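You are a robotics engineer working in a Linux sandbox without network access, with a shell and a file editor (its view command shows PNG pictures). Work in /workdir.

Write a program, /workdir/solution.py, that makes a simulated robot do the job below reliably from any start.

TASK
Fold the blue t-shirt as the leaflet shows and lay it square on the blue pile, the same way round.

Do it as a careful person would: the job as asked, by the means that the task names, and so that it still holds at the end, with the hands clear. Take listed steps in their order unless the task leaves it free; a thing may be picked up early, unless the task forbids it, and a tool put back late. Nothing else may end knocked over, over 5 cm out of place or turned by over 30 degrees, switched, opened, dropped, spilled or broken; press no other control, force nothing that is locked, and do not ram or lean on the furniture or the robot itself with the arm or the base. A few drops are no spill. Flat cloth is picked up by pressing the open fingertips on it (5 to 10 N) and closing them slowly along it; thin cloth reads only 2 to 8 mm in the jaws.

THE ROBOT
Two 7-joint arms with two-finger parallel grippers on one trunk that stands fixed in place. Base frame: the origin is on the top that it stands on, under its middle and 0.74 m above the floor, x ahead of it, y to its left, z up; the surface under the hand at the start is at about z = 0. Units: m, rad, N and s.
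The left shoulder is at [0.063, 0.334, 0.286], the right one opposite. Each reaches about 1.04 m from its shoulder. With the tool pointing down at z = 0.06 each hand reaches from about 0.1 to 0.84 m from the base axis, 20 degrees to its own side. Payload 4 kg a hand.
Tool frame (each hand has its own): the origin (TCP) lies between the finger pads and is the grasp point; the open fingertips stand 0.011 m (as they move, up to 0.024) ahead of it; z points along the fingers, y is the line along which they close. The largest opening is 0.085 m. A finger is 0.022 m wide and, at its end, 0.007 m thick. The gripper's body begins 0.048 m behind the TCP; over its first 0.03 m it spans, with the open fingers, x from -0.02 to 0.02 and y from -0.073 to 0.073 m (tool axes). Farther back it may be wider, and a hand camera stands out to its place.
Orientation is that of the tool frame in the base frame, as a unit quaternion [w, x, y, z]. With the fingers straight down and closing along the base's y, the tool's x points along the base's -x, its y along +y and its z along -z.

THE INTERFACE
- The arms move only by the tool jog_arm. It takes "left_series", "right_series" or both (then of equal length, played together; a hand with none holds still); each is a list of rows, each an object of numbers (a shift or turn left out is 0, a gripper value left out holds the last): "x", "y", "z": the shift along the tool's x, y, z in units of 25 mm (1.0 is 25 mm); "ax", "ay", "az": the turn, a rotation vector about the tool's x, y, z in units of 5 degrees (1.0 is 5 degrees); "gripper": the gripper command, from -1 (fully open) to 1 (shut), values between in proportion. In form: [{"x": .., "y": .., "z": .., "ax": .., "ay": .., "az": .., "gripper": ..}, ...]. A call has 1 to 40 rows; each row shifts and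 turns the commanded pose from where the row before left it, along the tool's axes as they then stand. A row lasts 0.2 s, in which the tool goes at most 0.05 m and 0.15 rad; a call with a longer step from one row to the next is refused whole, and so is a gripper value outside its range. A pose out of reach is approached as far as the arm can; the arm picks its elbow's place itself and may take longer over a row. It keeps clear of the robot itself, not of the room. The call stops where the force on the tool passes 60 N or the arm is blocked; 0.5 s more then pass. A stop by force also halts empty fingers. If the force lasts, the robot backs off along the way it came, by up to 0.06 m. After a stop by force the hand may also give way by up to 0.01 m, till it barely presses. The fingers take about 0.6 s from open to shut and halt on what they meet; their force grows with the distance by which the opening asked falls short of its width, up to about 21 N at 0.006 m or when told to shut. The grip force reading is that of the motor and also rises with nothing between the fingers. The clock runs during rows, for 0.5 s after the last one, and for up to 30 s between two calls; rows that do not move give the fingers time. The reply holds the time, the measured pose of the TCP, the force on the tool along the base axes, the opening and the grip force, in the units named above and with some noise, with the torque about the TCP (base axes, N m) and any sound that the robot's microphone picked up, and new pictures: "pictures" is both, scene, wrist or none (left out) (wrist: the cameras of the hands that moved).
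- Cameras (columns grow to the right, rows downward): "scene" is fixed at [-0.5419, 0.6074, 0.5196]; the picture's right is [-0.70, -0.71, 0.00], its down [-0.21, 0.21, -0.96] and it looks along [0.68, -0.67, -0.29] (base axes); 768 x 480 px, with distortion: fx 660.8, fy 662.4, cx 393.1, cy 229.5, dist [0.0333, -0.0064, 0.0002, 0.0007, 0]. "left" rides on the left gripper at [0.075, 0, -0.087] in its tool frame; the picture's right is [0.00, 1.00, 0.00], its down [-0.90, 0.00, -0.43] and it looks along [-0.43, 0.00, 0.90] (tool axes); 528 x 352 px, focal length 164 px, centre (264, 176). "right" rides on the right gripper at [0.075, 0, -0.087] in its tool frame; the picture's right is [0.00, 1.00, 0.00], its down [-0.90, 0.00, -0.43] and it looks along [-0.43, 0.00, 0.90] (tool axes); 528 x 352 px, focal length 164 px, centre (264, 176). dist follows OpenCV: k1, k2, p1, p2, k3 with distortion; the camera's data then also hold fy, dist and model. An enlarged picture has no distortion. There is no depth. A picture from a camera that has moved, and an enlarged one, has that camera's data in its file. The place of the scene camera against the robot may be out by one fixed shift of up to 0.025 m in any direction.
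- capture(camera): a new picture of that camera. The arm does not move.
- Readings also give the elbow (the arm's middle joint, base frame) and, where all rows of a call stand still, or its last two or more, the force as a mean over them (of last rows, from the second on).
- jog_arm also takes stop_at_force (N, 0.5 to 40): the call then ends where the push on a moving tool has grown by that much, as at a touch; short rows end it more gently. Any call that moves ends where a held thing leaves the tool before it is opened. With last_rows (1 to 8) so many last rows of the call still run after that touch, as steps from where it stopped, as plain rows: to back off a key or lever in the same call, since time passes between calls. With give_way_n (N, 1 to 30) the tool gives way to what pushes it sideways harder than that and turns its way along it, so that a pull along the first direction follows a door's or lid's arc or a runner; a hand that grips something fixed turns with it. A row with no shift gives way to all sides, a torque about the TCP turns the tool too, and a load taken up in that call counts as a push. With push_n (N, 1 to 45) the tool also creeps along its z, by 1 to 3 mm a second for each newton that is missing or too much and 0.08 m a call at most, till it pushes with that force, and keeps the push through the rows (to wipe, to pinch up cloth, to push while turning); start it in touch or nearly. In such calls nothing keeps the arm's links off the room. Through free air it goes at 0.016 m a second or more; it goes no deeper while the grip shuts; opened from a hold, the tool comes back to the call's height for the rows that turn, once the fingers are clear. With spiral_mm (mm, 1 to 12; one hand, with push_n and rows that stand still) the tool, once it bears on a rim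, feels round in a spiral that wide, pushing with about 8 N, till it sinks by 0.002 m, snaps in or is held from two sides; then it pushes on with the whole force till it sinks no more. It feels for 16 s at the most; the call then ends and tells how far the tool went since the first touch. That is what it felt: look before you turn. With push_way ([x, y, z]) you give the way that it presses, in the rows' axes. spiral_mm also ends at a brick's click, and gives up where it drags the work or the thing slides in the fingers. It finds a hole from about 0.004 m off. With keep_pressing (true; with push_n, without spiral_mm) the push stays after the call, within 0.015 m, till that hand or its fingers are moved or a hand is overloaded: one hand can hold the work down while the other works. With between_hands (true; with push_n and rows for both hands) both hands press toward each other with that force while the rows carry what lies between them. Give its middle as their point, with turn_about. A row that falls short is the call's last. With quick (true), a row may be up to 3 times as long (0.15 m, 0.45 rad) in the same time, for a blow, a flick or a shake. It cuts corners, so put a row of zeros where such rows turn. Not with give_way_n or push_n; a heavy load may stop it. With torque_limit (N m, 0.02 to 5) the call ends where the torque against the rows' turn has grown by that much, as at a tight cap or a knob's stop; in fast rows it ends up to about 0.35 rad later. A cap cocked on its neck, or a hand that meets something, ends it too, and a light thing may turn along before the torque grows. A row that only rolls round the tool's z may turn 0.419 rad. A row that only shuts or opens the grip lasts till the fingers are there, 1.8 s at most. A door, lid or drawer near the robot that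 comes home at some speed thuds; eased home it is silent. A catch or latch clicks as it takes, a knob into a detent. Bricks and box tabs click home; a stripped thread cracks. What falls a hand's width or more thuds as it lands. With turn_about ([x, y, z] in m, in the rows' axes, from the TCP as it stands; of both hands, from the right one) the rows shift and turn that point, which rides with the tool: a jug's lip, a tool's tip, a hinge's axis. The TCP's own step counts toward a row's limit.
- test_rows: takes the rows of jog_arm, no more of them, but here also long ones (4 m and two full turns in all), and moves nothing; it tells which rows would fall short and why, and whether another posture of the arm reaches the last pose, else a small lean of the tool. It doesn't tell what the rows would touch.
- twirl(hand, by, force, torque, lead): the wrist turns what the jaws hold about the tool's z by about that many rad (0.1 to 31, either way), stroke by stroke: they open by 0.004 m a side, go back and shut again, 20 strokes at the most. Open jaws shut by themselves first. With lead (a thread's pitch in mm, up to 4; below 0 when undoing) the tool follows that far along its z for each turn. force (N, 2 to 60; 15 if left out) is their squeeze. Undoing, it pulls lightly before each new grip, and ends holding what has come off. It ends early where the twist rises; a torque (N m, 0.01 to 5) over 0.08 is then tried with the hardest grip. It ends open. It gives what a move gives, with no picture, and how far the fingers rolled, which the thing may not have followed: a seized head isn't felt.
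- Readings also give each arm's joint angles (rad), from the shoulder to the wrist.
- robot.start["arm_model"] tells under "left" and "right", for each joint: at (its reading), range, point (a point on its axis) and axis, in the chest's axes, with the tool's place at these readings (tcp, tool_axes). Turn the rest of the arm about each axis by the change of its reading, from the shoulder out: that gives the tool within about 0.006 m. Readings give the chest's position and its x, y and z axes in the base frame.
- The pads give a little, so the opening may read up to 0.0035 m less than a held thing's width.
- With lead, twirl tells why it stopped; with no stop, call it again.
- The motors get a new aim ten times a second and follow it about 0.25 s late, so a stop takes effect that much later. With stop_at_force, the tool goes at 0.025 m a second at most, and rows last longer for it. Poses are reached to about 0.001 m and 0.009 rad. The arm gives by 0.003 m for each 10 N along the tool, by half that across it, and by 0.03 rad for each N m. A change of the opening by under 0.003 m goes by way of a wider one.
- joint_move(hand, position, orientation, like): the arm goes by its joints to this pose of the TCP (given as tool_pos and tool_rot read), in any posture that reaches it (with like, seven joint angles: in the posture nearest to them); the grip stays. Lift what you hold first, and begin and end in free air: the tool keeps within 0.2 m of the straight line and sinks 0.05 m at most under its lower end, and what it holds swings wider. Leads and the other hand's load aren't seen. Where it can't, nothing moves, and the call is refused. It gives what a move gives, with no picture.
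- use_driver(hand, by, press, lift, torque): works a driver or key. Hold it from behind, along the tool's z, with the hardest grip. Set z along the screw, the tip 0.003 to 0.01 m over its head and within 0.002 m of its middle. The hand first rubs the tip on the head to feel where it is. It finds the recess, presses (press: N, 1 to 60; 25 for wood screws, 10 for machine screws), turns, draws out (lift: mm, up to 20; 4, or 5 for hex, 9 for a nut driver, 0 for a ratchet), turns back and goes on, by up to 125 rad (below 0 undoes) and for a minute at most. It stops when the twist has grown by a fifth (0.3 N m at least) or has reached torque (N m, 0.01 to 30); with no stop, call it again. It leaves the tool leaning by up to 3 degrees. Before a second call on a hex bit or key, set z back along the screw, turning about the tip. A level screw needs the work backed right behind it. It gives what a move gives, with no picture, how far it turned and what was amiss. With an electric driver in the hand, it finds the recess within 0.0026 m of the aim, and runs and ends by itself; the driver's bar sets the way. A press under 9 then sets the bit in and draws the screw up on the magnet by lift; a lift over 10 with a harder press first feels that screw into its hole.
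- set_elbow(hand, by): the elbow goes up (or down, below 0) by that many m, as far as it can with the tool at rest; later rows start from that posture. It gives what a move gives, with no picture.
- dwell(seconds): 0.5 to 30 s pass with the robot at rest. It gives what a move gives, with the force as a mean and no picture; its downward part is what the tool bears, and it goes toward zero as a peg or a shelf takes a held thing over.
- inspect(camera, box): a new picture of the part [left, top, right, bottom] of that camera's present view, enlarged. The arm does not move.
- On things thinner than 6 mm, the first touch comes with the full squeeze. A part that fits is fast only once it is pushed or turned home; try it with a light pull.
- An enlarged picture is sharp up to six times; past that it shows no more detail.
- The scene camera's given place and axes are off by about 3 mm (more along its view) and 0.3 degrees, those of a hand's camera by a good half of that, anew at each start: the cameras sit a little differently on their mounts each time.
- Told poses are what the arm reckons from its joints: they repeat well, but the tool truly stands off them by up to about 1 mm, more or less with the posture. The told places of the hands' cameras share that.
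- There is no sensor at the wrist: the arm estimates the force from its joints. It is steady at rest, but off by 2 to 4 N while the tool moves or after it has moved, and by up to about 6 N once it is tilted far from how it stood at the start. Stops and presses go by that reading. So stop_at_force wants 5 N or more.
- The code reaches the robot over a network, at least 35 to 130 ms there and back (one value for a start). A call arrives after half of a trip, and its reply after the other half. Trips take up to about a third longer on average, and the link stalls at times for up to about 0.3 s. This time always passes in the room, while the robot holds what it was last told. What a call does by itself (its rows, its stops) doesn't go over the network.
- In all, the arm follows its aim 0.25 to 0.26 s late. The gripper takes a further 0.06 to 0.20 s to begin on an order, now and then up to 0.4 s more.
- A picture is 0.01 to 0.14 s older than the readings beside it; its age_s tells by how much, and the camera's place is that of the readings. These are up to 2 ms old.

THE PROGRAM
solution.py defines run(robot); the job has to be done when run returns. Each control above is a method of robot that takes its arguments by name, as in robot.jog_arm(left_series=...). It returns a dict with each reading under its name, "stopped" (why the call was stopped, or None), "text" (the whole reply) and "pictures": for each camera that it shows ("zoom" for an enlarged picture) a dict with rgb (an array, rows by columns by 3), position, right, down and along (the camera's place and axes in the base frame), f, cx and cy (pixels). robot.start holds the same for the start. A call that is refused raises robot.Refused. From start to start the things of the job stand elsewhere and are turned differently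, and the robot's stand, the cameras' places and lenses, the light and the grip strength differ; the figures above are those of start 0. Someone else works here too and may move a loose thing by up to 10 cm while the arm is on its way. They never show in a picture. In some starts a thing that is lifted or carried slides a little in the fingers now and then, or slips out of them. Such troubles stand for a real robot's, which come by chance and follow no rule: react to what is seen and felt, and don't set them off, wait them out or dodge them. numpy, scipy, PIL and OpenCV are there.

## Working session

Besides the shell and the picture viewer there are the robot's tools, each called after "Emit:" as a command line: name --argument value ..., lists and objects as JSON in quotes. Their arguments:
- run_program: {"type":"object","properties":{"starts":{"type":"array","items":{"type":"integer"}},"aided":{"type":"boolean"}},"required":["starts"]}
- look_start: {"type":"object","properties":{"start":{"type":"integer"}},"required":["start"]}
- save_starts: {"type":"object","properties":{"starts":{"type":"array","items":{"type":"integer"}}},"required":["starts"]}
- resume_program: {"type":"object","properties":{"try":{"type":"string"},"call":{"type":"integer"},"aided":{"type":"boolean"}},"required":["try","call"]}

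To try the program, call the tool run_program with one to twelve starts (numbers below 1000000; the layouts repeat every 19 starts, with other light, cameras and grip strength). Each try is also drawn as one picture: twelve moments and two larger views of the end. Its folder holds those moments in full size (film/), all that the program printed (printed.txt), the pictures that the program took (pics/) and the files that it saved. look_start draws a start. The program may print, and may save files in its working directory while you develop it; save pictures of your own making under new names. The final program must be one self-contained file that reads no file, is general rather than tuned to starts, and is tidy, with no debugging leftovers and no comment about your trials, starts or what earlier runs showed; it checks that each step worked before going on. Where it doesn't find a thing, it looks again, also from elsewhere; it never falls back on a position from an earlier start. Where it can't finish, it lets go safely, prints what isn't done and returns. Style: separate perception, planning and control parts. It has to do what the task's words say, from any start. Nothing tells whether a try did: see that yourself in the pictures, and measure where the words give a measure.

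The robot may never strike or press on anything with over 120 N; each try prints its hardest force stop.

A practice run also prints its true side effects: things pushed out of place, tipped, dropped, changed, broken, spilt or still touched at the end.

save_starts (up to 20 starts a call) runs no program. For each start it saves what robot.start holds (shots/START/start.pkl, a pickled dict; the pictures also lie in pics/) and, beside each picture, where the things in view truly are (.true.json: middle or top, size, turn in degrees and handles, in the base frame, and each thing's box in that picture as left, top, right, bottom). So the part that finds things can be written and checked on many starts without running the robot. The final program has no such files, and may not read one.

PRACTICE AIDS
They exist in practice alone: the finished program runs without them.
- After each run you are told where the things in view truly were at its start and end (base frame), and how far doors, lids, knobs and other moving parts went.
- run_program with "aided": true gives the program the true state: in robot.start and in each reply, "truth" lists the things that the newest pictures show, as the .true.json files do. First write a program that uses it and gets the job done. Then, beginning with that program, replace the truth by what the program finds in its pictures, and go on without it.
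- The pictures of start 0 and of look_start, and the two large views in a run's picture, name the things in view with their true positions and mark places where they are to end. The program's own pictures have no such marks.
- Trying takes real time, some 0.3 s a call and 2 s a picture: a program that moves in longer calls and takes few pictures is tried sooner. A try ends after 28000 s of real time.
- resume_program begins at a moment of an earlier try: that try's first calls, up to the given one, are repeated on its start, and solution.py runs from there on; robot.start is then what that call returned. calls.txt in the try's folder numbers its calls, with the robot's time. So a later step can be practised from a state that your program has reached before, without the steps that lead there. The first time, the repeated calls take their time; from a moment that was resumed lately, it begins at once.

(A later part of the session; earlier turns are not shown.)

View /workdir/pics/m.png

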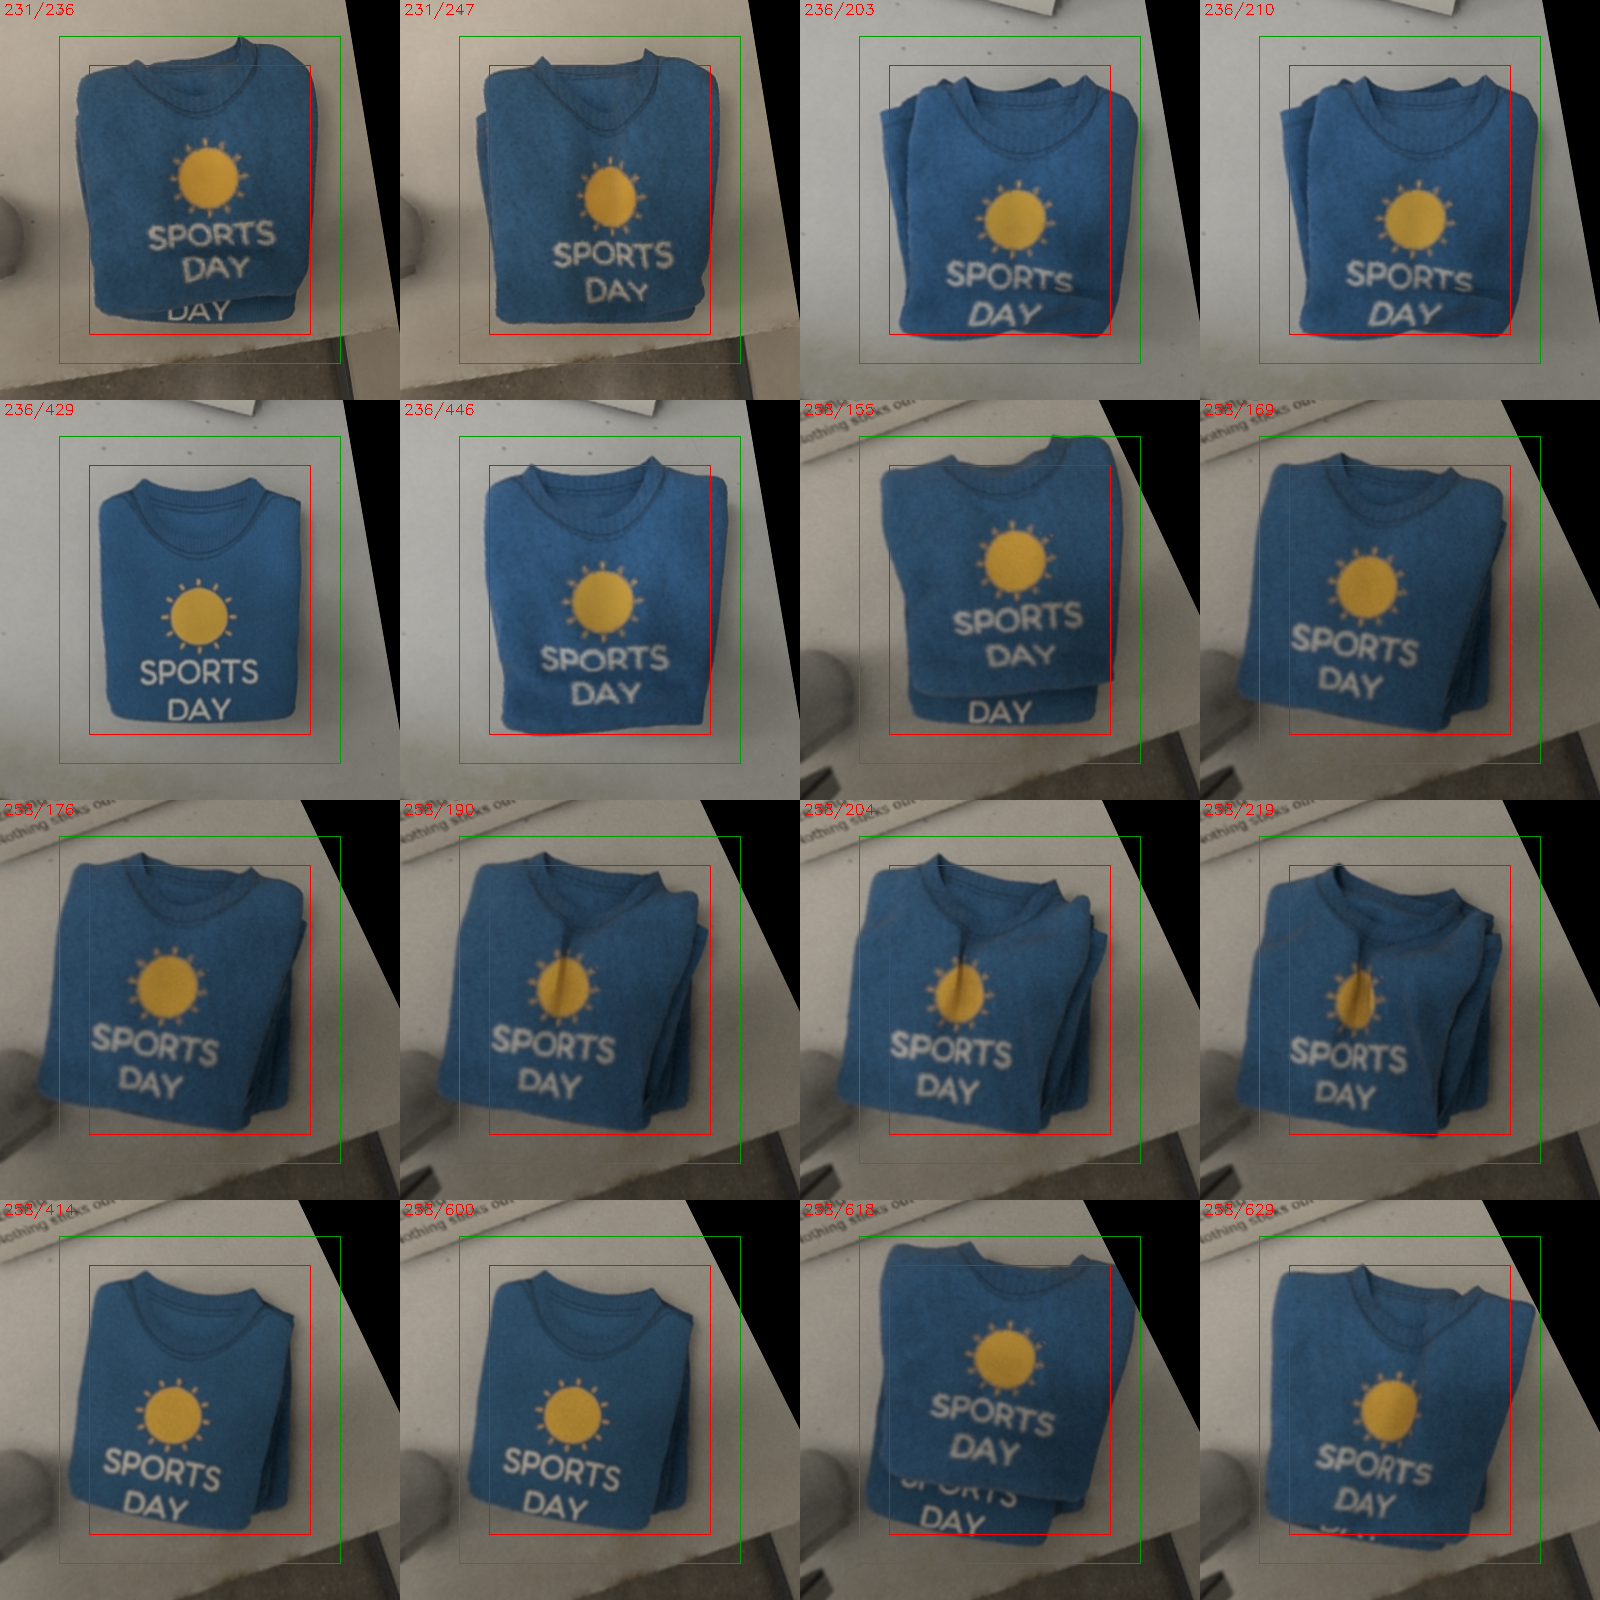

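```bash
cd /workdir && wc -l src/*.py solution.py && ls runs | tail -15
```

```text
   136 src/a_geometry.py
   189 src/b1_room.py
   198 src/b2_shirt.py
   245 src/c_arms.py
   595 src/d_strokes.py
   321 src/e_control.py
   268 src/f_job.py
  1922 solution.py
  3874 total
037_start128
037_start129
037_start131
038_start228
038_start230
038_start231
038_start232
038_start236
038_start238
038_start240
038_start241
038_start242
038_start244
038_start246
038_start258
```

```bash
cd /workdir && cat src/f_job.py
```

```text
# ======================================================================================================================
# The job
# ======================================================================================================================

ROUNDS, LAYS = 7, 10
# After so many seconds the shirt is not spread again.
PATIENCE = 1300
# Further views for what is not found at once: the hand, and the lean of its wrist in degrees.
GLANCES = (('right', (-25, 0)), ('left', (-25, 0)), ('right', (0, 25)), ('left', (0, -25)))


class Job:
    def __init__(self, robot):
        self.body = Body(robot)
        self.room, self.planner, self.handler = self.body.room, self.body.planner, Handler(self.body)
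        self.place = self.stage = self.cloth = self.collar_angle = self.packet = None
        self.left_at, self.on_pile = (), False
        self.leniency = 1.

    @property
    def out_of_time(self):
        return self.body.reading['clock'] > PATIENCE

    # Looking

    def survey(self):
        """Finds the leaflet, the walls and the pile, and chooses where to fold."""
        body, room = self.body, self.room
        pictures = [body.robot.start['pictures'][hand] for hand in HANDS]
        body.play({hand: [(raised(position, .4), rotation), (REST[hand][0], rotation)]
                   for hand, (position, rotation) in body.aims.items()}, .2)
        body.rest()
        pictures += [body.picture(hand) for hand in HANDS]
        glances = list(GLANCES)
        while True:
            room.leaflet = find_leaflet(pictures)
            sightings = [(picture, pile) for picture in pictures if (pile := find_pile(picture))]
            if room.leaflet and sightings:
                break
            if not glances:
                raise Trouble('the leaflet or the pile is nowhere to be seen')
            pictures.append(self.glance(*glances.pop(0)))
        room.pile, room.walls = sightings[-1][1], find_walls(pictures, room.leaflet)
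        picture = self.over_pile()
        if pile := find_pile(picture):
            room.pile = find_pile(picture, pile_height(sightings + [(picture, pile)]) + .003) or pile
        self.place = choose_place(self.planner)
        keep('room', pics=pictures + [picture], state=(room.walls, *[(f.origin, f.angle) for f in (room.leaflet, room.pile.frame, self.place)], room.pile.size, room.pile.top))  #D

    def glance(self, hand, lean):
        """A picture from a resting hand, taken with its wrist leant over by so many degrees."""
        position, rotation = self.body.aims[hand]
        self.body.play({hand: [(position - .05 * UP, turn(raised(left_of(np.array(lean) * DEG), 0.)) @ rotation)]})
        picture = self.body.picture(hand)
        self.body.play({hand: [(position, rotation)]})
        return picture

    def over_pile(self):
        """A picture of the pile from straight above."""
        middle = self.room.pile.frame.origin
        outward = unit(middle - self.body.arms['right'].shoulder[:2])
        over = raised(middle - .06 * outward, .33), tool_frame(bearing(outward))
        self.body.travel(self.body.reaching(dict(REST, right=over)))
        return self.body.close_up('right', raised(middle, self.room.pile.top), .19)

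    def find_on_table(self):
        """Tells whether the shirt is found on the table, with the left hand's camera or else with the right one's."""
        self.body.rest()
        for hand in HANDS:
            if cloth := find_cloth(self.body.picture(hand), self.room):
                picture = self.body.close_up(hand, raised(cloth.middle, 0.), length(cloth.outline - cloth.middle).max() + .01)
                keep('look', pic=picture)  #D
                self.cloth = find_cloth(picture, self.room) or cloth
                return True
        return False

    def look(self):
        if self.find_on_table():
            return
        for glance in GLANCES:
            if cloth := find_cloth(self.glance(*glance), self.room):
                self.cloth = cloth
                return
        raise Trouble('the shirt is nowhere to be seen')

    def see(self, folded=()):
        shirt = find_shirt(self.cloth, folded, self.collar_angle)
        self.collar_angle = shirt.frame.angle
        return shirt

    def attempt(self, make_plan):
        """Plans a stroke on the table and plays it; anew, after another look, if the hands miss the cloth."""
        for tries_left in (3, 2, 1, 0):
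            try:
                plan = self.handler.perform(make_plan(), self.cloth)
                self.collar_angle = plan.stroke.collar_angle(plan.settings, self.collar_angle)
                self.left_at = [plan.poses[hand][-3][0][:2] for hand in plan.pinches]
                return plan.stroke
            except Missed:
                log('MISSED', _tb.format_exc().splitlines()[-1])  #D
                if not tries_left:
                    raise
                self.handler.let_go()
                self.look()

    # The leaflet's steps

    def spread(self):
        """Lays the shirt out again and again till it lies flat, face down, in its place.

        A lay by the hem opens the top and the sleeves. One by the shoulders lets the front and the back fall into line.
        """
        def lay():
            return (plan_lay(self.planner, self.see(), self.stage, self.place, by_shoulders)
                    or plan_shake(self.planner, self.cloth, self.stage, self.left_at))

        hem_lays = 0
        for lays in itertools.count():
            shirt = self.see()
            body, top = np.array(shirt.unevenness()) / (self.leniency + .12 * max(lays - 4, 0))
            turned, shifted = wrap(shirt.frame.angle - self.place.angle), length(shirt.frame.origin - self.place.origin)
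            log('SHIRT', 'hem' * bool(shirt.hem_shows), 'up' * bool(shirt.face_up), 'area %.3f' % self.cloth.area, shifted, round(turned / DEG), np.round(shirt.faults, 1))  #D
            if hem_lays and not shirt.face_up and max(body, top, abs(turned) / (9 * DEG), shifted / .035) < 1:
                return
            if lays == LAYS or self.out_of_time:
                raise Trouble('the shirt will not lie flat')
            by_shoulders = not shirt.face_up and hem_lays > (0 if body > 1 else 1)
            hem_lays = hem_lays + 1 if isinstance(self.attempt(lay), HemLay) else 0
            self.look()

    def fold_side(self, side, folded):
        """Folds in a side with its sleeve, and then whatever still sticks out there."""
        def fold():
            shirt = self.see(folded)
            return self.planner.plan(side_fold(shirt.frame, shirt.length, side, self.cloth.edge))

        def outermost():
            local = self.see(folded + (side,)).frame.local(self.cloth.outline)
            return local[np.argmax(side * local[:, 1] - half_width(np.maximum(local[:, 0], .15)))]

        def tuck_in():
            return self.planner.plan(tuck(self.see(folded + (side,)).frame, *outermost()))

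        for make_plan in (fold, tuck_in, tuck_in):
            self.attempt(make_plan)
            self.look()
            log('SIDE', outermost())  #D
            s, w = outermost()
            if side * w < half_width(max(s, .15)) + .015 * self.leniency:
                return
        raise Trouble('a side sticks out')

    def fold_hem(self):
        def fold():
            shirt = self.see((1, -1))
            surplus = np.array([shirt.width(s, half_width(s)) - 2 * half_width(s) for s in np.linspace(.03, .37, 5)])
            log('STRIP', shirt.length, surplus)  #D
            if max(np.abs(surplus + .008).max(), SHIRT_LENGTH - shirt.length) > .028 * self.leniency:
                raise Trouble('the sides are not folded straight')
            return self.planner.plan(hem_fold(shirt.frame, shirt.length, self.cloth.edge))

        self.attempt(fold)
        self.look()

    def turn_over(self):
        def lay():
            self.packet = Pile(*box_round(self.cloth.outline, self.collar_angle), 0.)
            unfilled = 1 - self.cloth.area / self.packet.size.prod()
            log('PACKET', self.packet.size, 'unfilled', unfilled)  #D
            if max(np.abs(self.packet.size - self.room.pile.size - .014).max() / .024, unfilled / .15) > self.leniency:
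                raise Trouble('the folded shirt is not square')
            return self.planner.plan(TurnOver(self.packet, self.room.pile, self.cloth.edge))

        self.find_pile_again()
        self.attempt(lay)

    def find_pile_again(self):
        """Looks whether the pile still is where it was, and follows it if not."""
        for _ in range(3):
            old = self.room.pile
            pile = find_pile(self.over_pile(), old.top) or find_pile(self.body.picture('right'), old.top)
            if pile:
                self.room.pile = pile
                log('PILE', old.frame.local(pile.frame.origin), wrap(pile.frame.angle - old.frame.angle) / DEG, pile.size)  #D
                if length(pile.frame.origin - old.frame.origin) < .02:
                    return
        raise Trouble('the pile is nowhere to be seen')

    def square_up(self):
        """Looks at the shirt on the pile and draws it into line if need be."""
        pile = self.room.pile
        for tries_left in (3, 2, 1, 0):
            frame, jutting = self.look_on_pile()
            off = max(length(frame.origin - pile.frame.origin) / .013, abs(wrap(frame.angle - pile.frame.angle)) / (7 * DEG))
            stroke = square_up(frame, self.packet, pile)
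            if off < 1 or not stroke or not tries_left:
                break
            self.try_on_pile(stroke)
        if off > 1.9 or jutting > .028:
            raise Trouble('the shirt does not lie square')

    def take_back(self):
        """Brings a shirt that lies badly on the pile back to the table."""
        if not any(self.try_on_pile(take_back(self.look_on_pile()[0], self.room.pile, place))
                   for place in (self.stage, self.place) * 2):
            raise Trouble('the shirt cannot be taken off again')
        self.on_pile = False

    def look_on_pile(self):
        picture = self.over_pile()
        keep('final', pics=[picture, self.body.picture('scene')])  #D
        return find_on_pile(picture, self.room.pile, self.packet) or (self.room.pile.frame, math.inf)

    def try_on_pile(self, stroke):
        """Tells whether the hands got hold of the shirt on the pile for a stroke."""
        try:
            self.handler.perform(self.planner.plan(stroke))
        except Missed:
            log('MISSED', _tb.format_exc().splitlines()[-1])  #D
            self.handler.let_go()
            return False
        return True

    def fold(self):
        self.look()
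        self.stage = self.stage or choose_stage(self.planner, self.cloth, self.place)
        self.spread()
        self.fold_side(1, ())
        self.fold_side(-1, (1,))
        self.fold_hem()
        self.turn_over()
        self.on_pile = True
        self.square_up()

    def do(self):
        """Takes the leaflet's steps; where one goes wrong, it begins again with the first."""
        self.survey()
        for rounds_left in reversed(range(ROUNDS)):
            try:
                if self.on_pile:
                    self.take_back()
                return self.fold()
            except Trouble as trouble:
                log('TROUBLE', _tb.format_exc().splitlines()[-1])  #D
                if not rounds_left or self.out_of_time:
                    raise
                print(f'Beginning again, because {trouble}.')
                self.handler.let_go()
                self.leniency, self.collar_angle = self.leniency + .08, None
                if self.packet:
                    self.on_pile = not self.find_on_table() or self.cloth.area < .02


def run(robot):
    job = Job(robot)
    _S['job'] = job  #D
    try:
        job.do()
        print('The shirt lies folded on the pile.')
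        log('DONE')  #D
    except (Trouble, robot.Refused) as trouble:
        undone = 'lies on the pile, but not neatly' if job.on_pile else 'is not folded and laid on the pile'
        print(f'Not finished: the shirt {undone} ({trouble}).')
        log('FAILED', trouble)  #D
        with contextlib.suppress(Trouble, robot.Refused):
            job.handler.let_go()
    with contextlib.suppress(Trouble, robot.Refused):
        job.body.rest()
```

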